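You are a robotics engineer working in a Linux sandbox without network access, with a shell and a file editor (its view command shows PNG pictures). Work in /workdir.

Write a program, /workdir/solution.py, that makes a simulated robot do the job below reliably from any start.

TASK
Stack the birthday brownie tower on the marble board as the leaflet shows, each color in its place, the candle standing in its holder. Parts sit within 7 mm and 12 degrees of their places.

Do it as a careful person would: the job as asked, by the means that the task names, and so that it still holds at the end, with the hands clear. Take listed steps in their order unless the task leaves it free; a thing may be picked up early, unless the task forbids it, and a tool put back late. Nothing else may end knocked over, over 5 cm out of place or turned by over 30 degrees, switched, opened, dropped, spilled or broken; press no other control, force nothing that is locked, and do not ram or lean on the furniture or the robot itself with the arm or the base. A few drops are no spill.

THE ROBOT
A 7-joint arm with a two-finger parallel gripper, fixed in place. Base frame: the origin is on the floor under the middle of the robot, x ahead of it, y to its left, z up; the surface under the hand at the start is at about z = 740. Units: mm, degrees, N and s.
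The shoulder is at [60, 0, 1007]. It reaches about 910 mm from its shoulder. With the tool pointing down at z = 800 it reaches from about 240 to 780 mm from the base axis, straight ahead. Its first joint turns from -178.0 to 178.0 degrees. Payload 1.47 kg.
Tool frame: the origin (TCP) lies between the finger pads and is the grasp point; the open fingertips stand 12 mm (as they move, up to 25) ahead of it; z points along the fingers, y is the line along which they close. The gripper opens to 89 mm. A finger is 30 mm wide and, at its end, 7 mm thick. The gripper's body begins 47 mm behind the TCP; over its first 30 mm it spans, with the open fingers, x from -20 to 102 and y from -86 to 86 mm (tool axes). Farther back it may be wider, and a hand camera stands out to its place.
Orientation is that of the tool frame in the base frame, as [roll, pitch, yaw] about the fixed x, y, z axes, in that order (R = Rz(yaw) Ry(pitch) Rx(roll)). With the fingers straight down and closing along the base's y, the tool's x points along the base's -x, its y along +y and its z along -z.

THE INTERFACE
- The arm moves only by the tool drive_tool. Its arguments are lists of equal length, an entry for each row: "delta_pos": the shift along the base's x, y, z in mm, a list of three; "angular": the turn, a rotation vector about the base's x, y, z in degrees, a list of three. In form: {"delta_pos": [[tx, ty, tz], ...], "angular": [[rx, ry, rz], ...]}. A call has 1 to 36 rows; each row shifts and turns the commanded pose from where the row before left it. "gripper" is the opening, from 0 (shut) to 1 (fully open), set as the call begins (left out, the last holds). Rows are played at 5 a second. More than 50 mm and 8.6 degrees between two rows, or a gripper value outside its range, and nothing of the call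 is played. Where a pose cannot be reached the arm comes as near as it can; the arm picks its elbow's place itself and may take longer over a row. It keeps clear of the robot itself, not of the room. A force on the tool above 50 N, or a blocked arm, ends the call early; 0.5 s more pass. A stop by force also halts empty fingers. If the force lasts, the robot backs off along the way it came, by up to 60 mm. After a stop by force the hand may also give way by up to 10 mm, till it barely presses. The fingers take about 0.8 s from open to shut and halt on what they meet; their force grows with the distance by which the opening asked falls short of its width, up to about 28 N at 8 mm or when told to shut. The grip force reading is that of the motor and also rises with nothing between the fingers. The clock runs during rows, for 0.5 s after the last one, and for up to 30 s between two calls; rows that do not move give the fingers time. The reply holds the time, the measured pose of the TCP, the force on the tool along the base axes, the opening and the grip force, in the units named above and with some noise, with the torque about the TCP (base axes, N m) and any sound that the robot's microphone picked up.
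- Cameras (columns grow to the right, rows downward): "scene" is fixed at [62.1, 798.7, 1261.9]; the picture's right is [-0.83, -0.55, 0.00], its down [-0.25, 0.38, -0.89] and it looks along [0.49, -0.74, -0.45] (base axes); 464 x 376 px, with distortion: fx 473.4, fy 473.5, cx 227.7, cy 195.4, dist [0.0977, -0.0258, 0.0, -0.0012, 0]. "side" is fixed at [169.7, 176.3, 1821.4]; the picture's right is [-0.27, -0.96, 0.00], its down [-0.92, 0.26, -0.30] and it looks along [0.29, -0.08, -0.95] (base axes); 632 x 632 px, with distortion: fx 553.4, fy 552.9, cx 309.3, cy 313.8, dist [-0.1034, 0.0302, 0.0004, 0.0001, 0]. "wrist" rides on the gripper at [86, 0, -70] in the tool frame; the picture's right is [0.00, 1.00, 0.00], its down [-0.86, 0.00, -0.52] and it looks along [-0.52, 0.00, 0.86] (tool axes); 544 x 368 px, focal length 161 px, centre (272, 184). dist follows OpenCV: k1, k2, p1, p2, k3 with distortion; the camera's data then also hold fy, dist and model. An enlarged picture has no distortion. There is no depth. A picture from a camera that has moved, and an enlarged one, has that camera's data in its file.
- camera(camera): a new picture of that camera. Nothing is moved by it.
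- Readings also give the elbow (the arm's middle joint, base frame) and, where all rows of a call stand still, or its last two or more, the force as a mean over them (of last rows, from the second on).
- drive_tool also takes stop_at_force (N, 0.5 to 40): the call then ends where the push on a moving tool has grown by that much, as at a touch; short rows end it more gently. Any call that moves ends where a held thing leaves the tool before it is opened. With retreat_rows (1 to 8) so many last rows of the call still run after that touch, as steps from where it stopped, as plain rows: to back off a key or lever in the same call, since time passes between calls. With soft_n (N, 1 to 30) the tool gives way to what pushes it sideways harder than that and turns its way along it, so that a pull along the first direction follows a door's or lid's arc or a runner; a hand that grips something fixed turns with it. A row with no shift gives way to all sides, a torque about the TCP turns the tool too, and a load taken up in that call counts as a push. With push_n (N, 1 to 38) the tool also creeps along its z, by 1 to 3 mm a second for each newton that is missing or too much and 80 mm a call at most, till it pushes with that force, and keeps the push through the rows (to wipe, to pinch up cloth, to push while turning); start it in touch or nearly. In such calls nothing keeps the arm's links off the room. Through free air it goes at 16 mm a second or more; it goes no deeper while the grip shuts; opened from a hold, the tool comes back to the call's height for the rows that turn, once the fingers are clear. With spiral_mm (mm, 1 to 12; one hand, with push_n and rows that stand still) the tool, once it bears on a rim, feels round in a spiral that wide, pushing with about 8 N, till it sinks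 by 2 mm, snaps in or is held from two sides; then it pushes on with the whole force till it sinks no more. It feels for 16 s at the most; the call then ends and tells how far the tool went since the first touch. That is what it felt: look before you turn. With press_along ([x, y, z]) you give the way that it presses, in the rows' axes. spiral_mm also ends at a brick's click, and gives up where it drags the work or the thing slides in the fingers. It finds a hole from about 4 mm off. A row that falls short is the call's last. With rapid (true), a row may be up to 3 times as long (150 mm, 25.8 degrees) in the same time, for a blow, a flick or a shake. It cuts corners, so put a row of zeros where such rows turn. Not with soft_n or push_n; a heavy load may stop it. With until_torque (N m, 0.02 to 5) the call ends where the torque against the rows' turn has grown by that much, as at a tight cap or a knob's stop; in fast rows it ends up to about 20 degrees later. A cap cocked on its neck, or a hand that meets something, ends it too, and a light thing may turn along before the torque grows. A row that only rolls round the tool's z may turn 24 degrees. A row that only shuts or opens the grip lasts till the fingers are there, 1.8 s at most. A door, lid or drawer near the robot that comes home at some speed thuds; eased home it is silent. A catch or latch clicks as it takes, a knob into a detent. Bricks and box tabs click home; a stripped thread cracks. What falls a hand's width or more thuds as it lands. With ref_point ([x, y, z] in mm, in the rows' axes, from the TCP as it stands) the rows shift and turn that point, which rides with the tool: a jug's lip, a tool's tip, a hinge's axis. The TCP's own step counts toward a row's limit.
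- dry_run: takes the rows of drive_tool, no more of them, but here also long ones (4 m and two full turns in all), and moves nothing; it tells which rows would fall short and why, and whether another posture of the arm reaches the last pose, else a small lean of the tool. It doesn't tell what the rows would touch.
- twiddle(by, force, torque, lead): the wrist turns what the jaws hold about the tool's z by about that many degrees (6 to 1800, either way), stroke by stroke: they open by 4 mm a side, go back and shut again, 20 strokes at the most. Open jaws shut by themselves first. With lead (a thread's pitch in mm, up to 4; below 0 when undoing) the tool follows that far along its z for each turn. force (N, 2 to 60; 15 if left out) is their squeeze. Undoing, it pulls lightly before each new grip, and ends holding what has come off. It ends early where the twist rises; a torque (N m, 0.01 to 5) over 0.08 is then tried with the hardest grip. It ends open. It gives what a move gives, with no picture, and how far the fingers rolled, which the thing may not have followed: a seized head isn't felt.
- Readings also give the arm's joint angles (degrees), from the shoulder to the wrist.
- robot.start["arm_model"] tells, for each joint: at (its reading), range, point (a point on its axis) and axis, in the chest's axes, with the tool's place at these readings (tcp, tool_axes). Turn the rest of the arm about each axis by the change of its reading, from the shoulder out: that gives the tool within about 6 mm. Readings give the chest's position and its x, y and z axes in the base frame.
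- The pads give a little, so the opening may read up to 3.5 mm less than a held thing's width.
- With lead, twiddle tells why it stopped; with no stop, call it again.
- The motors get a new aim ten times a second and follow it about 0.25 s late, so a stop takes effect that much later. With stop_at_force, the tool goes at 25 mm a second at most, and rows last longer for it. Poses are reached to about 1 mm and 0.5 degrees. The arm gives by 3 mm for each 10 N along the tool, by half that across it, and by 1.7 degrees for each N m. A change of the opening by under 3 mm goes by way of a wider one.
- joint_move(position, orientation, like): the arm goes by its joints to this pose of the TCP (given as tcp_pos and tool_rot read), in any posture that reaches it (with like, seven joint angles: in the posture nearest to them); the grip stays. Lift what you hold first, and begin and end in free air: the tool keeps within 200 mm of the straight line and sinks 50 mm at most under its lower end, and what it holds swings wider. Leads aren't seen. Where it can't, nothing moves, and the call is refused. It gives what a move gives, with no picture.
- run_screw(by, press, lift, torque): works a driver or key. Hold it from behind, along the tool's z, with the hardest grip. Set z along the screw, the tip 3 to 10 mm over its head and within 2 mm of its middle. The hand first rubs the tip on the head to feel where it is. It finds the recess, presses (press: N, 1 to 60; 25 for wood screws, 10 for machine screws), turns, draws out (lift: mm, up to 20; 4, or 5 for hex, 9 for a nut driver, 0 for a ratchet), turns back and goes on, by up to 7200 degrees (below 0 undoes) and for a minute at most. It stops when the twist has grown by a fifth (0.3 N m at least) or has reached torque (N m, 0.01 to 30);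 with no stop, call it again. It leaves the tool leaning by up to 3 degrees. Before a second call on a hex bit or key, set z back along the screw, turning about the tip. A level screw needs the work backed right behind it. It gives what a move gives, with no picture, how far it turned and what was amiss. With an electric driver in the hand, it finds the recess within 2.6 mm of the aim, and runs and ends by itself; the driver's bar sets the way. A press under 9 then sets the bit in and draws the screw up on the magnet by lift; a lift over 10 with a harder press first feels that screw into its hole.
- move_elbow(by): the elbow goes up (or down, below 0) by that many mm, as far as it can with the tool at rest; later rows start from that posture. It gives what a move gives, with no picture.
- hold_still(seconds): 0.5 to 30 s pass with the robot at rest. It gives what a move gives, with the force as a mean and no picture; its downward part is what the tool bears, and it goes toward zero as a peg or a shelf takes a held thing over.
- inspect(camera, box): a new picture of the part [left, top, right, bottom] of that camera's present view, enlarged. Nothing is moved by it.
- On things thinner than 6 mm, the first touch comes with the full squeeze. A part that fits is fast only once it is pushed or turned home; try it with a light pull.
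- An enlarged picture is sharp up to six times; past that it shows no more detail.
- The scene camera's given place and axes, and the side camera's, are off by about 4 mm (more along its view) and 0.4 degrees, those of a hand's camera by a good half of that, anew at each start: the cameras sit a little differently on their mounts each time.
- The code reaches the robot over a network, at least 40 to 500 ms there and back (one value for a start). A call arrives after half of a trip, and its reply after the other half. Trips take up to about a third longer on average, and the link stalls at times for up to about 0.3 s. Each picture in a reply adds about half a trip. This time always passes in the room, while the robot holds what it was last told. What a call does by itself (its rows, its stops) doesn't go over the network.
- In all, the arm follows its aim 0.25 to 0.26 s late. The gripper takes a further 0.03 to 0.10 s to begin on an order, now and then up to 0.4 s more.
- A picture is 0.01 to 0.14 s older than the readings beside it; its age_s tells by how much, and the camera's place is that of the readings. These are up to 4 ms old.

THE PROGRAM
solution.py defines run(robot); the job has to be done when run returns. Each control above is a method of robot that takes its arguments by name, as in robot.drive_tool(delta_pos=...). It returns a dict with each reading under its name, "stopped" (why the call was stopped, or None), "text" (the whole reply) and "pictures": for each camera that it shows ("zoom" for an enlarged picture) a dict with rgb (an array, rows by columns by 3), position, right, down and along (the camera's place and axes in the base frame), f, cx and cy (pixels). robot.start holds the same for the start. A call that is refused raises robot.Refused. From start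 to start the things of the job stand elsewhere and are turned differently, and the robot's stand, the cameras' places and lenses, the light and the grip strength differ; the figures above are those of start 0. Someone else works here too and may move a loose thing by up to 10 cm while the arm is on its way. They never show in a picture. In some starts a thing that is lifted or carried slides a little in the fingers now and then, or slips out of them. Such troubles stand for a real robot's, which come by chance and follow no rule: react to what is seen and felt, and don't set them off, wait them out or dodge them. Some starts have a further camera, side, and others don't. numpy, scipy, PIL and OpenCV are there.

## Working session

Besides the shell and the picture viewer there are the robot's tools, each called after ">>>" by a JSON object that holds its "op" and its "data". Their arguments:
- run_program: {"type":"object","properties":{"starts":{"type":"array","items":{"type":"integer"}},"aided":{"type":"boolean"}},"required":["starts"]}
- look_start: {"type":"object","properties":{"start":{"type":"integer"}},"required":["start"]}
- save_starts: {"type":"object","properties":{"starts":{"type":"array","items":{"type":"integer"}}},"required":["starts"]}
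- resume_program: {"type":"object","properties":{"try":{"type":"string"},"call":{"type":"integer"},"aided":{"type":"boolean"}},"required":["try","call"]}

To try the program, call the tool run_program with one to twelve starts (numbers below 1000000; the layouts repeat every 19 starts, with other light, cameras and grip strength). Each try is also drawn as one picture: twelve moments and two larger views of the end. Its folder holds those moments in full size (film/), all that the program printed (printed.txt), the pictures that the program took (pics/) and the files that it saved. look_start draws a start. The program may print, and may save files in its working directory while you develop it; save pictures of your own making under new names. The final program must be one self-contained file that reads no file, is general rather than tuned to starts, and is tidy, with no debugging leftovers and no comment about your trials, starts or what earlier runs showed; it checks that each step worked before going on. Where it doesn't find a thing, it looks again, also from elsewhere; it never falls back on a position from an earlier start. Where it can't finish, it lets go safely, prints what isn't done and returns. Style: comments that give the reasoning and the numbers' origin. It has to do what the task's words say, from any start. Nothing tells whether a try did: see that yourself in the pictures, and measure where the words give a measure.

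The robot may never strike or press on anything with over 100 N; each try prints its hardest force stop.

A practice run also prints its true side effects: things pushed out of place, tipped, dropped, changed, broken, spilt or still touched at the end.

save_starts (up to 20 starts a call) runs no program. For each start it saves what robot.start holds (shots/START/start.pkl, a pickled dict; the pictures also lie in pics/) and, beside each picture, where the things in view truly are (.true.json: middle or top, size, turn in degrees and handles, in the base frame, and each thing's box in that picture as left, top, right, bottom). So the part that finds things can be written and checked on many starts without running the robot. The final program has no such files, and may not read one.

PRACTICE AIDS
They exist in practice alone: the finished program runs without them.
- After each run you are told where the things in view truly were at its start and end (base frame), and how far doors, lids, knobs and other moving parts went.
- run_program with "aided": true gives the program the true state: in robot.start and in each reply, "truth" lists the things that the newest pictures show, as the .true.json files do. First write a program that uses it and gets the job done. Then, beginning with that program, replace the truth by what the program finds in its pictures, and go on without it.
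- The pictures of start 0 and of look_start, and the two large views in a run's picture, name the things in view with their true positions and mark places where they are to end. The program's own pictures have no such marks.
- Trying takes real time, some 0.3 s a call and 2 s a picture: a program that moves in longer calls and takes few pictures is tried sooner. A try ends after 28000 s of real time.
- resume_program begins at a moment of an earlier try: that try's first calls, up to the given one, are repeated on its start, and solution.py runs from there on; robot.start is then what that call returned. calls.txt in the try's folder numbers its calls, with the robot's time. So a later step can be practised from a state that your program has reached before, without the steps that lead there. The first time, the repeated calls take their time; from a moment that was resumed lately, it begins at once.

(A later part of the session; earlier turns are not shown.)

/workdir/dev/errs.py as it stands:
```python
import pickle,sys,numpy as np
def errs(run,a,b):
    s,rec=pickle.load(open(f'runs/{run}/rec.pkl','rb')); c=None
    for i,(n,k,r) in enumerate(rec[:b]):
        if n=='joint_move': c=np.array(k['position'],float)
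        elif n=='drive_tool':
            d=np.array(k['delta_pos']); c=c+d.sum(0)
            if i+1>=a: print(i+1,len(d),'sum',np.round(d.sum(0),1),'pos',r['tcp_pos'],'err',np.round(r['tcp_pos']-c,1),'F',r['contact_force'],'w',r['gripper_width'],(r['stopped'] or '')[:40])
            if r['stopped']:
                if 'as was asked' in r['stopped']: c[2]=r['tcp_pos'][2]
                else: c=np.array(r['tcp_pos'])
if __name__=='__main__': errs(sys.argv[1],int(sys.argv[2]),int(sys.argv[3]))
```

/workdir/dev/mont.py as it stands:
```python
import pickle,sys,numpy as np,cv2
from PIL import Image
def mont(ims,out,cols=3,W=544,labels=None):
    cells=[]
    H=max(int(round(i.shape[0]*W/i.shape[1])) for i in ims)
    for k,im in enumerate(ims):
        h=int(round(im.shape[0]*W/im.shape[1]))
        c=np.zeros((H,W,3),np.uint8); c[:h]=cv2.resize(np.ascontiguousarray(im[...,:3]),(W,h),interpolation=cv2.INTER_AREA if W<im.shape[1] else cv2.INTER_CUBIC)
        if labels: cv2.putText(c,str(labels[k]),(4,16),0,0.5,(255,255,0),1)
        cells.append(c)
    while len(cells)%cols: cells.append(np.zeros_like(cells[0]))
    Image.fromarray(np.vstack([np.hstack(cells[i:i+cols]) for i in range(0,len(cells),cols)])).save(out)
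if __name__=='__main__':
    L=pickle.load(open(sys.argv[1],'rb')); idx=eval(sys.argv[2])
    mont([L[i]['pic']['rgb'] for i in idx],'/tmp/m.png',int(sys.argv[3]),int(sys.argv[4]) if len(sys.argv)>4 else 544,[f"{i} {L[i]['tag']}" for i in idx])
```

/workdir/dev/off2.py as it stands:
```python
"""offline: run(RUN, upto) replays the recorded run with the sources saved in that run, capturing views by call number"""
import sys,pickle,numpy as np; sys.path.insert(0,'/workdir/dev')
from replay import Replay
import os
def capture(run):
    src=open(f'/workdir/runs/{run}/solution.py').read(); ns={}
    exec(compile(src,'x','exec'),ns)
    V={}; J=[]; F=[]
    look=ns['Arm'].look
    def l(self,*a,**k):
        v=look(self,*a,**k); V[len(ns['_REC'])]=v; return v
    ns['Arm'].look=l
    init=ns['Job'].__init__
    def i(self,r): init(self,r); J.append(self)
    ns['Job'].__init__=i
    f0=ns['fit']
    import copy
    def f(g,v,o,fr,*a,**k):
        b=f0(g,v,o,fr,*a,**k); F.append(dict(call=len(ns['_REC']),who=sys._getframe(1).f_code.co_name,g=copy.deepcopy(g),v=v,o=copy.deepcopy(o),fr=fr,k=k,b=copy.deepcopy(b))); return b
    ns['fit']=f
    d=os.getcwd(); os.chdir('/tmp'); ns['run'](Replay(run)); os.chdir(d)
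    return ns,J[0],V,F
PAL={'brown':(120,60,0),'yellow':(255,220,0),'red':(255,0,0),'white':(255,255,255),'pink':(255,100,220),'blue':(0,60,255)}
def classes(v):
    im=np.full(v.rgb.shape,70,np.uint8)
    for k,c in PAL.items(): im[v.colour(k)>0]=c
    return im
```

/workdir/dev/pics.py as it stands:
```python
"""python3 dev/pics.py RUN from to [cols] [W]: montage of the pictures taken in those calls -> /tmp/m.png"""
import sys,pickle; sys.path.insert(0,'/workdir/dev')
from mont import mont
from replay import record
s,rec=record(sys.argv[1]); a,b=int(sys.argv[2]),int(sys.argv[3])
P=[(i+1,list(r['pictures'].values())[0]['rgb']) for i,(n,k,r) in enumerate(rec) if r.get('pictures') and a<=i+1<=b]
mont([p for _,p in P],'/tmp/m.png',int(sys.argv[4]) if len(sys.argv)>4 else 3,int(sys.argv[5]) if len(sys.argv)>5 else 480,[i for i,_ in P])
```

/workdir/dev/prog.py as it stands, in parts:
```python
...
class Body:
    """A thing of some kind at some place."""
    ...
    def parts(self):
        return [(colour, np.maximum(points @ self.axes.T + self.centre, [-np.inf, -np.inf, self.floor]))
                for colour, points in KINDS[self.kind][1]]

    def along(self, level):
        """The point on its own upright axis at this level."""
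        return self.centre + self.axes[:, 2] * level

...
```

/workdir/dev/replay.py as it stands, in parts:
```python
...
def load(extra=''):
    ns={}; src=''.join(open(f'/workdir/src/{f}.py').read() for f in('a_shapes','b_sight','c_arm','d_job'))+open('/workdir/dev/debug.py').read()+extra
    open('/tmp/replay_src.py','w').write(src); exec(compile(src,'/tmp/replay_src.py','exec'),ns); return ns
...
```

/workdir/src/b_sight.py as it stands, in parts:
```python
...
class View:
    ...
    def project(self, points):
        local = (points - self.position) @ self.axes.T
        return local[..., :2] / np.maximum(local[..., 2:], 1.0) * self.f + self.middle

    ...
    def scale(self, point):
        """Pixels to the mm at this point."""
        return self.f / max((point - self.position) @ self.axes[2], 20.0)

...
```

```bash
cd /workdir; python3 dev/errs.py 016_start17 296 345; grep -n "plant" runs/016_start17/trace.txt; sed -n '/plant holder/,$p' runs/016_start17/trace.txt | grep -v "   j " | cut -c1-190
```

```text
298 17 sum [ -32.5 -216.2    0. ] pos [734.7, -227.8, 840.3] err [-1.4  0.7  0.8] F [0.7, 0.6, 0.5] w 88.9 
301 11 sum [-34.2 115.6   0. ] pos [701.2, -112.0, 838.5] err [-0.7  0.8 -1. ] F [0.4, 0.2, 0.4] w 88.9 
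304 8 sum [137.7 -16.7   8.2] pos [836.7, -127.6, 846.1] err [-2.9  1.9 -1.5] F [0.4, 0.1, -0.1] w 31.6 
307 3 sum [0.5 0.9 0. ] pos [838.1, -127.2, 846.2] err [-2.   1.5 -1.4] F [-0.7, -0.5, -0.2] w 31.6 
308 13 sum [  0.    0.  -46.9] pos [838.8, -127.3, 800.3] err [-1.3  1.4 -0.5] F [0.5, -0.5, -0.6] w 31.6 
309 1 sum [0. 0. 0.] pos [838.8, -127.5, 800.5] err [-1.3  1.2 -0.3] F [-0.3, -0.6, 0.6] w 6.8 
310 4 sum [ 0.  0. 24.] pos [839.2, -128.2, 825.1] err [-0.9  0.5  0.3] F [-0.4, -0.2, 0.6] w 6.8 
311 13 sum [-247.9  141.3  102.7] pos [588.9, 15.5, 927.1] err [-3.3  2.9 -0.4] F [-0.1, 0.7, -0.2] w 6.8 
314 3 sum [-0.8  0.6 -8.8] pos [588.1, 15.1, 918.5] err [-3.2  1.9 -0.2] F [-0.2, -0.5, -0.2] w 6.8 
317 3 sum [-0.  0.  0.] pos [589.4, 15.2, 917.8] err [-1.9  2.  -0.9] F [-0.9, -0.7, -0.4] w 6.8 
320 3 sum [-0.2  0.2  0. ] pos [589.4, 15.1, 918.3] err [-1.7  1.7 -0.4] F [-0.3, -0.3, -0.2] w 6.8 
323 3 sum [ 0.1 -0.1 -0.1] pos [589.6, 15.1, 918.3] err [-1.6  1.8 -0.3] F [-1.0, 0.4, -0.1] w 6.8 
324 4 sum [ 1.6 -1.7 -3.7] pos [591.6, 13.9, 915.0] err [-1.2  2.3  0. ] F [-0.3, 0.4, 0.0] w 6.8 
325 4 sum [-0.3 -0.4 -0.3] pos [590.9, 12.9, 914.1] err [-1.6  1.7 -0.6] F [0.2, 0.5, 0.1] w 6.8 
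326 5 sum [0.2 0.3 0.3] pos [591.6, 13.5, 914.0] err [-1.1  2.  -1. ] F [0.0, -0.1, -0.6] w 6.8 
327 18 sum [  0.   0. -18.] pos [592.4, 13.5, 912.6] err [-0.3  2.  15.6] F [-0.4, 0.9, 0.3] w 6.8 stopped in row 4: the force on the tool 
328 4 sum [0. 0. 6.] pos [593.1, 12.5, 919.6] err [0.4 1.  1. ] F [-0.1, -0.8, -0.5] w 6.8 
331 4 sum [-1.4  0.5 -4.4] pos [590.6, 13.6, 914.8] err [-0.7  1.6  0.6] F [1.1, 0.2, 0.7] w 6.8 
332 5 sum [ 1.  -0.5  0.3] pos [592.2, 13.4, 915.4] err [-0.1  1.9  0.9] F [-0.6, 0.7, 0.3] w 6.8 
333 4 sum [-0.3 -0.2 -0.1] pos [592.4, 13.3, 915.1] err [0.4 2.  0.8] F [-0.2, -0.4, 0.4] w 6.8 
334 5 sum [-0.3 -0.1  0. ] pos [591.3, 12.0, 915.0] err [-0.4  0.9  0.6] F [0.6, -0.7, -0.4] w 6.8 
335 5 sum [0.3 0.5 0.1] pos [590.5, 12.8, 915.3] err [-1.4  1.2  0.9] F [0.5, -0.5, -0.1] w 6.8 
336 4 sum [ 0.6  0.1 -0.1] pos [591.5, 12.8, 914.7] err [-1.1  1.1  0.3] F [0.7, 0.2, 0.2] w 6.8 
337 18 sum [  0.   0. -18.] pos [592.0, 12.5, 900.7] err [-0.6  0.8  4.3] F [0.0, 0.7, 0.0] w 6.8 stopped in row 18: the force on the tool
338 1 sum [0. 0. 0.] pos [591.5, 11.8, 900.5] err [-1.1  0.1 -0.2] F [-0.5, -0.1, -0.5] w 16.8 
339 6 sum [ 0.   0.  48.5] pos [592.3, 12.6, 949.2] err [-0.3  0.9  0. ] F [-0.1, -0.7, -0.4] w 16.8 
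340 10 sum [-162.6  -11.7   70.8] pos [426.8, 0.9, 1018.9] err [-3.2  0.9 -1.1] F [0.0, 0.2, -0.1] w 88.3 
343 14 sum [168.6  -5.5 -43.3] pos [598.8, -7.2, 976.1] err [ 0.2 -1.7 -0.6] F [-0.4, -0.1, -1.0] w 88.3 
297:[244 t=327] plant holder
299:[246 t=330]    fit plant hole [595.7, 9.1, 842.1] yaw 0.0 lean 0.0 m 0.89 s 0.93 d [-0.6, 0.2, 0.0] 
332:[289 t=378] plant candle
334:[291 t=383]    fit plant hole [596.4, 9.5, 856.6] yaw 0.0 lean 0.0 m 0.92 s 0.93 d [-0.0, 0.1, 0.0] 
[244 t=327] plant holder
[246 t=330]    fit plant hole [595.7, 9.1, 842.1] yaw 0.0 lean 0.0 m 0.89 s 0.93 d [-0.6, 0.2, 0.0] 
[246 t=330]    fit refit iced [595.1, 8.6, 828.1] yaw -2.2 lean 0.0 m 0.90 s 0.69 d [-1.1, -0.3, 0.0] err [-0.9, -0.4, 0.1] -0.2 tilt 0
[246 t=330] fetch
[246 t=330] examine holder
[247 t=330]    dry would fall short: row 4, 5, 6 (row 4: the arm is stretched; short by 103.0 mm and 18.0 degrees; no clear posture reaches the last pose from here)
[248 t=330]    dry would fall short: row 4, 5, 6 (row 4: the arm is stretched; short by 66.0 mm and 8.0 degrees; no clear posture reaches the last pose from here)
[257 t=340]    fit examine holder [863.3, -82.4, 762.0] yaw 1.7 lean 2.4 m 0.93 s 0.98 d [2.3, 0.6, -0.2] err [0.3, -0.4, -0.0] 23.7 tilt 0
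[260 t=342]    fit refit holder [863.3, -81.8, 762.0] yaw 1.7 lean 2.4 m 0.89 s 0.99 d [0.0, 0.6, 0.0] err [0.3, 0.2, -0.0] 23.7 tilt 0
[264 t=348]   -> [860.1, -80.3, 794.1] [859.23, -81.57, 794.69, 0.0, 25.0] w 12.2 load [-10.78, 0.0, 30.44] 23.19
[268 t=352]    fit views_of_pin iced [597.9, 8.9, 830.3] yaw -2.2 lean 0.0 m 0.81 s 0.45 d [2.2, -0.2, 2.2] err [1.9, -0.1, 2.3] -0.2 tilt 0
[268 t=352]    fit views_of_pin iced [595.4, 9.2, 828.0] yaw -2.2 lean 0.0 m 0.84 s 0.47 d [-0.3, 0.1, -0.1] err [-0.6, 0.2, 0.0] -0.2 tilt 0
[268 t=352]    fit measure_load holder [594.3, 8.7, 872.3] yaw 144.1 lean 3.5 m 0.91 s 0.47 d [0.3, -0.2, 1.5] err [0.3, -0.3, 1.3] 22.1 tilt 2
[271 t=354]    fit views_of_pin iced [597.7, 8.9, 830.2] yaw -2.2 lean 0.0 m 0.80 s 0.43 d [2.1, -0.2, 2.0] err [1.7, -0.1, 2.2] -0.2 tilt 0
[271 t=354]    fit views_of_pin iced [595.5, 9.2, 828.0] yaw -2.2 lean 0.0 m 0.82 s 0.46 d [-0.2, 0.1, -0.1] err [-0.5, 0.2, 0.0] -0.2 tilt 0
[271 t=354]    fit measure_load holder [594.3, 9.8, 863.5] yaw 144.1 lean 0.2 m 0.91 s 0.47 d [0.1, -0.1, -0.1] err [0.3, -0.2, 1.5] 22.1 tilt 1
[274 t=355]    fit views_of_pin iced [597.7, 8.9, 830.1] yaw -2.2 lean 0.0 m 0.80 s 0.43 d [2.0, -0.2, 1.9] err [1.7, -0.1, 2.1] -0.2 tilt 0
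[274 t=355]    fit views_of_pin iced [595.4, 9.4, 828.3] yaw -2.2 lean 0.0 m 0.83 s 0.46 d [-0.2, 0.3, 0.2] err [-0.6, 0.4, 0.3] -0.2 tilt 0
[274 t=355]    fit measure_load holder [594.4, 9.6, 863.4] yaw 144.1 lean 0.3 m 0.91 s 0.47 d [0.0, -0.0, -0.1] err [0.4, -0.4, 1.4] 22.1 tilt 1
[274 t=355] line_up [595.67, 9.09, 845.14] -15.0
[277 t=360]   -> [592.6, 11.4, 890.9] [591.98, 10.41, 892.01, -35.98, 26.7] w 12.2 load [-9.89, 0.0, 29.49] 26.79
[278 t=364] let_go 22.2
[280 t=367] examine holder
[289 t=378]    fit examine holder [596.1, 9.6, 841.6] yaw 2.1 lean 1.3 m 0.93 s 0.96 d [-0.5, 0.1, -0.5] err [0.1, -0.4, -0.4] -29.9 tilt 0
[289 t=378] plant candle
[291 t=383]    fit plant hole [596.4, 9.5, 856.6] yaw 0.0 lean 0.0 m 0.92 s 0.93 d [-0.0, 0.1, 0.0] 
[291 t=383]    fit refit holder [596.6, 9.6, 841.6] yaw 2.1 lean 1.3 m 0.84 s 1.00 d [0.5, -0.0, 0.0] err [0.6, -0.4, -0.4] -29.9 tilt 0
[291 t=383] fetch
[291 t=383] examine candle
[292 t=383]    dry would fall short: row 4, 5, 6 (row 4: the arm is stretched; short by 97.0 mm and 17.0 degrees; no clear posture reaches the last pose from here)
[293 t=383]    dry would fall short: row 4, 5, 6 (row 4: the arm is stretched; short by 54.0 mm and 6.0 degrees; no clear posture reaches the last pose from here; it does with the tool turne
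[302 t=393]    fit examine candle [843.2, -130.5, 773.6] yaw 1.6 lean 0.1 m 0.89 s 0.87 d [0.2, 3.5, -2.5] 
[305 t=396]    fit refit candle [843.7, -129.6, 773.6] yaw 1.6 lean 0.1 m 0.84 s 0.88 d [0.5, 0.9, 0.0] 
[309 t=402]   -> [838.8, -127.5, 800.5] [840.1, -128.67, 800.79, -15.0, 25.0] w 6.8 load [-6.48, 0.0, 26.6] 24.75
[313 t=406]    fit views_of_pin holder [598.3, 10.4, 845.2] yaw 2.1 lean 1.3 m 0.92 s 1.00 d [2.2, 0.7, 3.6] err [2.3, 0.4, 3.2] -29.9 tilt 0
[313 t=406]    fit views_of_pin holder [595.9, 9.5, 841.0] yaw 2.1 lean 1.3 m 0.94 s 0.93 d [-0.2, -0.2, -0.6] err [-0.1, -0.5, -1.0] -29.9 tilt 0
[313 t=406]    fit measure_load candle [593.1, 12.4, 901.8] yaw 144.3 lean 2.4 m 0.90 s 0.56 d [0.1, -0.0, 1.6] 
[316 t=408]    fit views_of_pin holder [598.2, 10.4, 845.2] yaw 2.1 lean 1.3 m 0.92 s 0.99 d [2.1, 0.7, 3.6] err [2.2, 0.4, 3.2] -29.9 tilt 0
[316 t=408]    fit views_of_pin holder [596.0, 9.4, 841.0] yaw 2.1 lean 1.3 m 0.94 s 0.92 d [-0.1, -0.3, -0.6] err [0.0, -0.6, -1.0] -29.9 tilt 0
[316 t=408]    fit measure_load candle [593.1, 11.4, 893.3] yaw 144.3 lean 0.3 m 0.89 s 0.58 d [0.0, -0.0, -0.0] 
[319 t=409]    fit views_of_pin holder [598.2, 10.5, 845.3] yaw 2.1 lean 1.3 m 0.91 s 1.00 d [2.1, 0.7, 3.7] err [2.2, 0.5, 3.3] -29.9 tilt 0
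[319 t=409]    fit views_of_pin holder [595.9, 9.4, 840.9] yaw 2.1 lean 1.3 m 0.93 s 0.93 d [-0.2, -0.3, -0.7] err [-0.1, -0.6, -1.1] -29.9 tilt 0
[319 t=409]    fit measure_load candle [594.5, 11.5, 892.6] yaw 144.3 lean 0.6 m 0.90 s 0.57 d [0.1, -0.1, -0.0] 
[322 t=410]    fit views_of_pin holder [598.2, 10.4, 845.2] yaw 2.1 lean 1.3 m 0.91 s 1.00 d [2.1, 0.7, 3.6] err [2.2, 0.4, 3.2] -29.9 tilt 0
[322 t=410]    fit views_of_pin holder [595.9, 9.4, 840.9] yaw 2.1 lean 1.3 m 0.93 s 0.93 d [-0.2, -0.3, -0.7] err [-0.1, -0.6, -1.1] -29.9 tilt 0
[322 t=410]    fit measure_load candle [594.6, 11.3, 893.3] yaw 144.3 lean 0.1 m 0.90 s 0.59 d [-0.1, 0.1, 0.1] 
[323 t=412] line_up [596.41, 9.54, 859.61] -30.0
[326 t=416]   -> [591.6, 13.5, 914.0] [592.71, 11.49, 914.99, -35.94, 27.24] w 6.8 load [-5.74, 0.01, 25.19] 27.24
[330 t=419]    fit views_of_pin holder [599.0, 9.8, 845.1] yaw 2.1 lean 1.3 m 0.92 s 1.00 d [2.9, 0.1, 3.5] err [2.0, 0.8, 3.1] -29.9 tilt 0
[330 t=419]    fit views_of_pin holder [595.9, 9.6, 841.1] yaw 2.1 lean 1.3 m 0.93 s 0.94 d [-0.2, -0.1, -0.5] err [-1.1, 0.6, -0.9] -29.9 tilt 0
[330 t=419]    fit measure_load candle [597.9, 9.0, 894.1] yaw 144.3 lean 0.3 m 0.91 s 0.58 d [-0.4, 0.3, -0.5] 
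[330 t=419] line_up [596.41, 9.54, 859.61] -30.0
[336 t=428]   -> [591.5, 12.8, 914.7] [592.56, 11.7, 914.37, -35.94, 27.24] w 6.8 load [-6.39, 0.0, 25.45] 27.62
[337 t=432] let_go 16.8
[339 t=434] examine candle
[339 t=434] go_home
[350 t=450]    fit examine candle [597.5, 8.6, 873.9] yaw 1.4 lean 0.7 m 0.87 s 1.00 d [0.7, -0.4, 3.0] 
[350 t=450] check_tower
[352 t=453]    fit refit fudge [595.1, 8.1, 772.1] yaw -3.3 lean 0.0 m 0.62 s 0.02 d [0.0, 0.0, 0.0] err [0.1, 0.1, 0.1] -0.3 tilt 0
[352 t=453]    fit refit blondie [650.5, 5.8, 772.1] yaw -2.0 lean 0.0 m 0.97 s 0.66 d [-0.2, -0.2, 0.0] err [-0.5, -0.2, 0.1] 1.0 tilt 0
[352 t=453]    fit refit blondie [538.0, 12.4, 772.1] yaw -3.1 lean 0.0 m 0.99 s 0.68 d [0.4, 0.8, 0.0] err [1.0, 0.4, 0.1] -1.1 tilt 0
[352 t=453]    fit refit blondie [599.1, 63.3, 772.1] yaw 88.6 lean 0.0 m 0.97 s 0.65 d [0.7, -0.3, 0.0] err [0.1, -0.7, 0.1] 1.6 tilt 0
[352 t=453]    fit refit blondie [592.0, -49.4, 772.1] yaw 86.9 lean 0.0 m 0.99 s 0.71 d [0.4, 0.8, 0.0] err [-0.0, 0.6, 0.1] -1.1 tilt 0
[352 t=453]    fit refit fudge [656.0, 65.6, 772.1] yaw -2.6 lean 0.0 m 0.97 s 0.69 d [0.5, -0.1, 0.0] err [1.0, 0.6, 0.1] 0.4 tilt 0
[352 t=453]    fit refit fudge [649.5, -54.4, 772.1] yaw -2.8 lean 0.0 m 0.97 s 0.75 d [-0.3, -0.2, 0.0] err [-0.5, 0.6, 0.1] 0.2 tilt 0
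[352 t=453]    fit refit fudge [542.2, 70.9, 772.1] yaw -2.4 lean 0.0 m 0.95 s 0.64 d [1.0, 0.2, 0.0] err [1.2, 0.9, 0.1] -0.4 tilt 0
[352 t=453]    fit refit fudge [536.1, -46.4, 772.1] yaw -2.9 lean 0.0 m 0.96 s 0.70 d [0.1, 0.5, 0.0] err [0.1, 0.6, 0.1] -0.9 tilt 0
[352 t=453]    fit refit fudge [626.1, 37.3, 800.1] yaw -3.0 lean 0.0 m 0.94 s 0.57 d [0.4, 0.3, 0.0] err [1.1, 0.3, 0.1] -1.0 tilt 0
[352 t=453]    fit refit red [622.9, -20.3, 800.1] yaw 86.3 lean 0.0 m 0.96 s 0.83 d [0.4, -0.2, 0.0] err [-0.1, -0.3, 0.1] -1.7 tilt 0
[352 t=453]    fit refit fudge [566.7, -17.1, 800.1] yaw -2.7 lean 0.0 m 0.97 s 0.55 d [-0.3, -0.4, 0.0] err [-0.3, -0.1, 0.1] -0.7 tilt 0
[352 t=453]    fit refit red [566.2, 42.0, 800.1] yaw 87.9 lean 0.0 m 0.98 s 0.85 d [0.3, 1.0, 0.0] err [0.2, 1.0, 0.1] -0.1 tilt 0
[352 t=453]    fit refit iced [596.8, 9.3, 828.1] yaw -0.3 lean 0.0 m 0.83 s 0.58 d [1.1, 0.2, 0.0] err [-0.2, 0.3, 0.1] 1.7 tilt 0
[352 t=453] go_home
```

```bash
cd /workdir; python3 dev/errs.py 016_start22 296 345; sed -n '/plant candle/,/check_tower/p' runs/016_start22/trace.txt | grep -v "   j \|views_of_pin\|dry" | cut -c1-170; for r in runs/01[1-6]*; do echo $r $(sed -n '/plant holder/,/plant candle/p' $r/trace.txt | grep -c "] line_up") $(sed -n '/plant candle/,$p' $r/trace.txt | grep -c "] line_up"); done
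```

```text
298 3 sum [-0.4 -0.1  0. ] pos [823.7, -183.4, 847.7] err [-1.5  0.1  0.6] F [-0.6, 0.1, -0.7] w 32.0 
299 13 sum [  0.    0.  -46.9] pos [824.2, -181.7, 799.0] err [-1.   1.8 -1.3] F [0.4, -0.3, 0.2] w 32.0 
300 1 sum [0. 0. 0.] pos [824.2, -181.7, 799.1] err [-1.   1.8 -1.2] F [0.2, -0.4, 0.0] w 7.2 
301 4 sum [ 0.  0. 24.] pos [824.7, -181.8, 823.4] err [-0.5  1.7 -0.9] F [0.5, -0.8, 0.1] w 7.2 
302 15 sum [-213.9  195.5  102.7] pos [610.1, 11.6, 925.4] err [-1.2 -0.4 -1.5] F [-0.7, 0.0, -0.3] w 7.2 
305 3 sum [-0.7 -0.9 -9.6] pos [609.3, 11.1, 916.3] err [-1.2  0.  -1.1] F [0.7, 0.2, -0.6] w 7.2 
308 4 sum [ 1.4  0.2 -3.5] pos [610.6, 11.4, 912.1] err [-1.3  0.1 -1.8] F [-0.2, -0.7, -0.2] w 7.2 
309 18 sum [  0.   0. -18.] pos [610.2, 12.0, 911.7] err [-1.7  0.7 15.8] F [-0.2, 0.6, 0.0] w 7.2 stopped in row 5: the force on the tool 
310 4 sum [0.  0.  5.1] pos [610.2, 12.3, 916.3] err [-1.7  1.  -0.5] F [-0.7, 0.2, 0.4] w 7.2 
313 4 sum [ 0.8 -0.7 -3.5] pos [610.7, 11.2, 913.3] err [-2.   0.7 -0. ] F [-0.2, -0.4, -0.6] w 7.2 
314 18 sum [  0.   0. -18.] pos [611.1, 11.2, 911.5] err [-1.6  0.7 16.2] F [-0.8, 0.3, -0.3] w 7.2 stopped in row 5: the force on the tool 
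315 4 sum [0.  0.  5.3] pos [610.5, 12.0, 916.3] err [-2.2  1.5 -0.5] F [0.1, 0.2, -0.3] w 7.2 
318 3 sum [-1.5  0.6  0.5] pos [609.7, 12.6, 917.2] err [-1.5  1.5 -0. ] F [-1.0, 0.4, 0.1] w 7.2 
321 3 sum [ 0.   0.  -0.1] pos [609.7, 12.6, 917.1] err [-1.5  1.5 -0. ] F [0.2, -0.6, 0.2] w 7.2 
324 3 sum [-0. -0. -0.] pos [609.7, 12.6, 917.1] err [-1.5  1.5  0. ] F [-0.1, -0.2, -0.5] w 7.2 
327 3 sum [0.  0.  0.1] pos [609.7, 12.6, 917.1] err [-1.5  1.5 -0. ] F [-1.0, 0.3, 0.3] w 7.2 
328 4 sum [ 1.6 -1.3 -3.9] pos [611.0, 11.3, 913.4] err [-1.9  1.5  0.2] F [0.0, 0.5, 0.0] w 7.2 
329 18 sum [  0.   0. -18.] pos [611.0, 11.0, 911.3] err [-1.9  1.2 16.1] F [-0.5, 0.5, 0.9] w 7.2 stopped in row 6: the force on the tool 
330 4 sum [0.  0.  5.9] pos [610.6, 11.2, 916.8] err [-2.3  1.4 -0.4] F [-0.4, 0.6, -0.2] w 7.2 
333 4 sum [-1.1 -0.3 -3.7] pos [610.0, 10.5, 913.3] err [-1.8  1.  -0.2] F [-0.1, 0.0, -0.2] w 7.2 
334 4 sum [-0.4  0.3 -0.1] pos [610.0, 10.7, 913.0] err [-1.5  0.9 -0.4] F [0.2, 0.1, -0.3] w 7.2 
335 5 sum [-0.3  0.1  0.1] pos [609.6, 11.5, 913.3] err [-1.6  1.6 -0.1] F [0.9, -0.6, -0.3] w 7.2 
336 4 sum [-0.  -0.3 -0.1] pos [610.1, 10.7, 912.9] err [-1.   1.1 -0.4] F [0.4, -0.2, 0.0] w 7.2 
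337 5 sum [-0.3  0.1  0.1] pos [609.2, 10.4, 913.0] err [-1.7  0.8 -0.4] F [-0.3, -0.7, -0.3] w 7.2 
338 5 sum [0.2 0.2 0.1] pos [609.7, 10.6, 913.9] err [-1.3  0.7  0.4] F [-0.4, 0.8, 0.6] w 7.2 
339 18 sum [  0.   0. -18.] pos [609.7, 10.7, 899.3] err [-1.3  0.8  3.8] F [-1.0, -0.3, 0.1] w 7.2 stopped in row 16: the force on the tool
340 1 sum [0. 0. 0.] pos [609.6, 10.7, 899.2] err [-1.4  0.8 -0.1] F [0.0, -0.1, 1.1] w 16.7 
341 6 sum [ 0.   0.  50.9] pos [609.0, 12.0, 951.2] err [-2.   2.1  1. ] F [0.2, -0.3, 0.7] w 16.7 
343 21 sum [ 7.3 -6.9 29.6] pos [616.2, 4.5, 978.7] err [-2.1  1.5 -1.1] F [0.2, -0.5, 0.3] w 88.7 
[280 t=384] plant candle
[282 t=388]    fit plant hole [614.6, 15.9, 857.0] yaw 0.0 lean 0.0 m 0.89 s 0.93 d [-0.4, -1.0, 0.0] 
[282 t=388]    fit refit holder [614.9, 15.7, 842.0] yaw 3.1 lean 4.2 m 0.84 s 1.00 d [0.4, -0.2, 0.0] err [-0.1, -0.3, 0.0] -41.9 tilt 0
[282 t=388] fetch
[282 t=388] examine candle
[293 t=401]    fit examine candle [829.2, -184.4, 773.1] yaw 7.5 lean 0.2 m 0.89 s 0.85 d [-1.8, 0.6, -2.9] 
[296 t=404]    fit refit candle [828.8, -184.4, 773.1] yaw 7.5 lean 0.2 m 0.81 s 0.91 d [-0.4, -0.1, 0.0] 
[300 t=410]   -> [824.2, -181.7, 799.1] [825.19, -183.49, 800.28, -15.0, 25.0] w 7.2 load [-6.24, 0.0, 25.73] 24.97
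[304 t=415]    fit measure_load candle [613.6, 15.8, 901.8] yaw -130.5 lean 2.1 m 0.89 s 0.56 d [0.2, 0.2, 2.3] 
[307 t=417]    fit measure_load candle [613.4, 16.0, 893.5] yaw -130.1 lean 0.5 m 0.88 s 0.57 d [0.0, 0.0, 0.6] 
[307 t=417] line_up [614.61, 15.93, 859.98] -30.0
[308 t=419]   -> [610.6, 11.4, 912.1] [611.93, 11.26, 913.91, 49.78, 27.13] w 7.2 load [-4.76, -0.0, 23.23] 27.63
[312 t=422]    fit measure_load candle [614.2, 17.1, 893.5] yaw -130.1 lean 1.0 m 0.89 s 0.56 d [-0.1, -0.1, 0.0] 
[312 t=422] line_up [614.61, 15.93, 859.98] -30.0
[313 t=424]   -> [610.7, 11.2, 913.3] [612.68, 10.53, 913.32, 49.78, 27.13] w 7.2 load [-4.85, -0.01, 23.14] 28.13
[317 t=427]    fit measure_load candle [614.2, 16.4, 892.9] yaw -130.1 lean 1.5 m 0.91 s 0.57 d [-0.3, -0.4, -0.6] 
[320 t=429]    fit measure_load candle [613.7, 17.3, 894.0] yaw -130.1 lean 0.3 m 0.90 s 0.58 d [-0.1, -0.1, 0.1] 
[323 t=430]    fit measure_load candle [613.7, 17.4, 894.0] yaw -130.1 lean 0.3 m 0.90 s 0.59 d [0.0, 0.0, 0.0] 
[326 t=432]    fit measure_load candle [613.7, 17.3, 893.9] yaw -130.1 lean 0.3 m 0.90 s 0.59 d [-0.0, -0.0, -0.1] 
[327 t=434] line_up [615.31, 15.93, 859.98] -30.0
[328 t=435]   -> [611.0, 11.3, 913.4] [612.89, 9.84, 913.22, 49.78, 28.88] w 7.2 load [-5.65, -0.01, 23.34] 28.88
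[332 t=438]    fit measure_load candle [614.8, 16.2, 893.7] yaw -130.1 lean 0.4 m 0.90 s 0.60 d [0.2, 0.2, 0.1] 
[332 t=438] line_up [613.91, 15.93, 859.98] -30.0
[338 t=448]   -> [609.7, 10.6, 913.9] [611.03, 9.86, 913.5, 49.78, 28.88] w 7.2 load [-5.36, -0.01, 23.43] 28.24
[339 t=452] let_go 17.2
[341 t=455] examine candle
[350 t=468]    fit examine candle [615.1, 17.2, 874.0] yaw 0.7 lean 0.7 m 0.88 s 0.97 d [1.2, 1.5, 2.0] 
[350 t=468] check_tower
runs/011_start0 0 0
runs/012_start1 0 0
runs/012_start4 0 0
runs/013_start1 1 0
runs/013_start2 1 0
runs/013_start4 1 0
runs/014_start17 0 0
runs/014_start9 1 1
runs/015_start1 0 0
runs/016_start17 1 2
runs/016_start22 1 4
```

```bash
cd /workdir; python3 dev/pics.py 016_start17 318 331 4 400; cat runs/016_start17/printed.txt | tail -30
```

```text
The tower stands, with holder and candle.
calls 354 t 457 cpu 8
```

View /tmp/m.png

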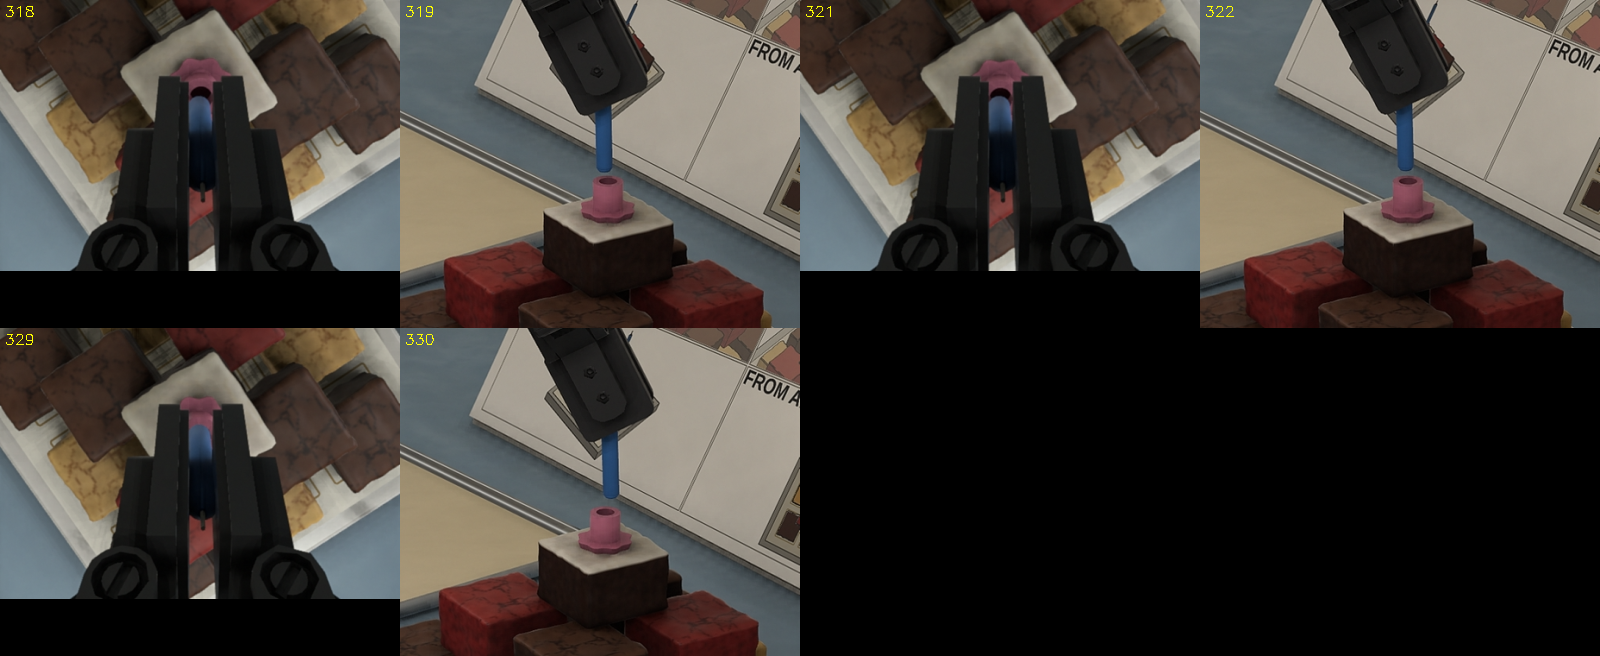

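```bash
cd /workdir; cat > dev/t3.py <<'E'
import sys; sys.path.insert(0,'/workdir/dev')
from off2 import *
import cv2
from mont import mont
ims=[]
for run in sys.argv[1:]:
    ns,job,V,F=capture(run)
    fit=ns['fit']; Body=ns['Body']; Z=ns['Z']
    for f in F:
        if f['who']=='measure_load' and f['b'].kind=='candle' and len(f['v'])==2:
            b=f['b']; ahead=np.array(f['fr'][0][:3])/2
            a=fit.__wrapped__ if hasattr(fit,'__wrapped__') else ns['_fit']
            s=a(f['g'],f['v'][1:],f['o'],f['fr'],**f['k'])
            w=a(f['g'],f['v'][:1],f['o'],list(f['fr'])+[np.r_[np.cross(Z,ahead)*2,0,0,0]],**f['k'])
            h=[o for o in f['o'] if o.kind=='holder'][0]
            hs=a([Body('holder',h.centre)],f['v'][1:],[o for o in f['o'] if o is not h],[np.r_[ahead*2,0,0,0],np.r_[Z*2,0,0,0]])
            m=h.along(15)
            print(f['call'],'both',np.round((b.along(-30)-m)@ahead,2),'scene',np.round((s.along(-30)-m)@ahead,2),np.round(s.along(-30)[2]-m[2],1),'lean',np.round(s.lean,1),'upright holder in scene',np.round((hs.centre-m)@ahead,2),'wrist across',np.round((w.along(-30)-b.along(-30))@np.cross(Z,ahead),2))
            if len(ims)<8 and f['call'] in (319,330,307,332):
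              for v in f['v']:
                im=v.rgb.clip(0,255).astype(np.uint8).copy(); k=3
                im=cv2.resize(im,None,fx=k,fy=k,interpolation=cv2.INTER_CUBIC)
                for body in (b,h):
                    for _,p in body.parts():
                        cv2.polylines(im,[cv2.convexHull(((v.project(p)+.5)*k).astype(np.int32))],True,(0,255,0),1)
                c=((v.project(m+Z*8)+.5)*k).astype(int); r=int(28*v.scale(m)*k)
                ims.append(im[max(c[1]-r,0):c[1]+r,max(c[0]-r,0):c[0]+r])
mont(ims,'/tmp/m.png',4,420)
E
python3 dev/t3.py 016_start17 016_start22 2>&1 | tail -30
```

```text
The tower stands, with holder and candle.
calls 354 t 457 cpu 8
313 both -5.57 scene -4.86 15.1 lean 0.3 upright holder in scene -0.34 wrist across 0.02
316 both -3.93 scene -2.97 6.6 lean 2.9 upright holder in scene -0.36 wrist across 0.25
319 both -2.94 scene -2.05 5.7 lean 2.7 upright holder in scene -0.29 wrist across 0.24
322 both -2.45 scene -1.51 6.6 lean 3.1 upright holder in scene -0.34 wrist across 0.25
330 both 1.41 scene 1.99 7.6 lean 2.9 upright holder in scene -0.29 wrist across 0.3
The tower stands, with holder and candle.
calls 354 t 476 cpu 8
304 both -1.86 scene -1.02 14.9 lean 1.2 upright holder in scene -0.59 wrist across -0.12
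307 both -1.05 scene 0.09 6.1 lean 3.3 upright holder in scene -0.62 wrist across -0.18
312 both 0.07 scene 0.95 6.0 lean 2.4 upright holder in scene -0.64 wrist across -0.23
317 both -0.73 scene 0.11 6.0 lean 1.9 upright holder in scene -0.5 wrist across -0.32
320 both 0.35 scene 1.1 7.1 lean 3.3 upright holder in scene -0.57 wrist across -0.28
323 both 0.38 scene 1.57 7.1 lean 4.8 upright holder in scene -0.57 wrist across -0.27
326 both 0.35 scene 1.3 7.2 lean 4.1 upright holder in scene -0.57 wrist across -0.22
332 both 0.5 scene 1.11 6.8 lean 3.0 upright holder in scene -0.64 wrist across -0.25
```

View /tmp/m.png

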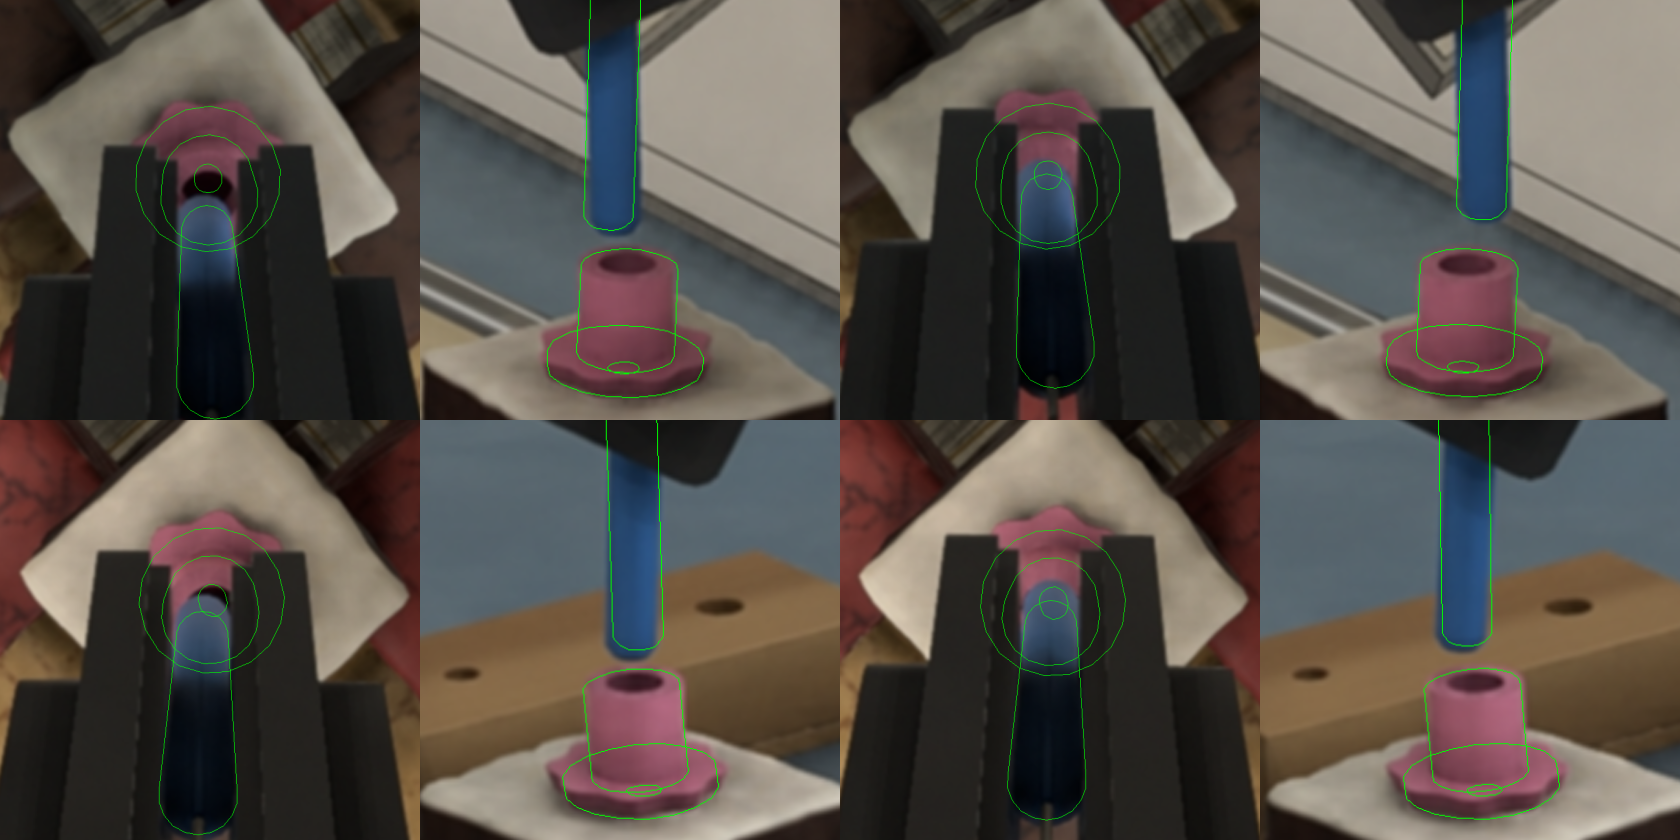

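```bash
cd /workdir; cat > dev/t4.py <<'E'
import pickle,sys,numpy as np
for run in sys.argv[1:]:
    s,rec=pickle.load(open(f'runs/{run}/rec.pkl','rb')); c=None; prev=None; out=[]
    for i,(n,k,r) in enumerate(rec):
        if n=='joint_move': c=np.array(k['position'],float)
        elif n=='drive_tool':
            c=c+np.array(k['delta_pos']).sum(0); e=(r['tcp_pos']-c)[:2]
            if k.get('stop_at_force')==2.5: out.append((prev,e))
            prev=e
            if r['stopped']:
                if 'as was asked' in r['stopped']: c[2]=r['tcp_pos'][2]
                else: c=np.array(r['tcp_pos'])
    o=np.array(out); print(run); print(' '.join(f'{np.round(a,1)}>{np.round(b,1)}' for a,b in out)); print('rms after',np.sqrt((o[:,1]**2).sum(1).mean()),'mean',o[:,1].mean(0),'rms diff',np.sqrt(((o[:,1]-o[:,0])**2).sum(1).mean()))
E
python3 dev/t4.py 016_start17 016_start22; cat runs/016_start22/calls.txt | head -5; ls runs/016_start22/pics | head -5; ls runs/016_start22/film
```

```text
016_start17
[-0.1 -0.4]>[-1.  -0.2] [-1.9  1.7]>[-0.4 -0.1] [-1.   1.3]>[-0.1  0.3] [-0.  -2.4]>[ 0.4 -0.8] [-1.8 -2.2]>[-1.   0.4] [0.9 1.4]>[-0.1 -0.3] [-2.4 -0. ]>[-1.1 -0.3] [-0.2  0.8]>[-0.7 -0.3] [-1.1  3.1]>[-0.5  2.1] [-2.6  2.3]>[-0.5  1.4] [1.7 1.1]>[0.2 0.5] [0.7 0.5]>[0.6 1.8] [1.3 2.5]>[0.8 2.5] [1.5 0.8]>[1.1 0.4]
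rms after 1.3154753711852685 mean [-0.17763274  0.51761215] rms diff 1.6226081297889343
016_start22
[0.3 2.9]>[0.4 0. ] [ 1.3 -0. ]>[ 0.3 -0. ] [ 0.4 -1.7]>[-1.  -0.5] [ 0.8 -1.8]>[-0.2 -1. ] [ 0.7 -0.4]>[ 0.4 -0.2] [ 0.1 -0.5]>[ 0.2 -0.7] [-0.6 -0.8]>[-0.6 -0.9] [ 0.6 -0.6]>[-0.2  0.1] [0.3 0.1]>[ 0.1 -0.3] [-0.3 -0.1]>[-0.2 -0.8] [-0.7 -1.1]>[-0.8  0.3] [-2.1 -0.3]>[-0.6 -0.1] [-1.5 -0.5]>[-0.7  0.3] [0.7 0.5]>[-1.5  0.3]
rms after 0.8191048503741698 mean [-0.31897651 -0.238925  ] rms diff 1.3861560415150027
1 3.5 s joint_move
2 5.7 s drive_tool
3 5.8 s inspect
4 6.1 s inspect
5 9.8 s drive_tool
000_scene.json
000_scene.png
000_side.json
000_side.png
000_wrist.json
00_0s.png
01_26s.png
02_49s.png
03_75s.png
04_102s.png
05_132s.png
06_156s.png
07_198s.png
08_249s.png
09_314s.png
10_388s.png
11_476s.png
```

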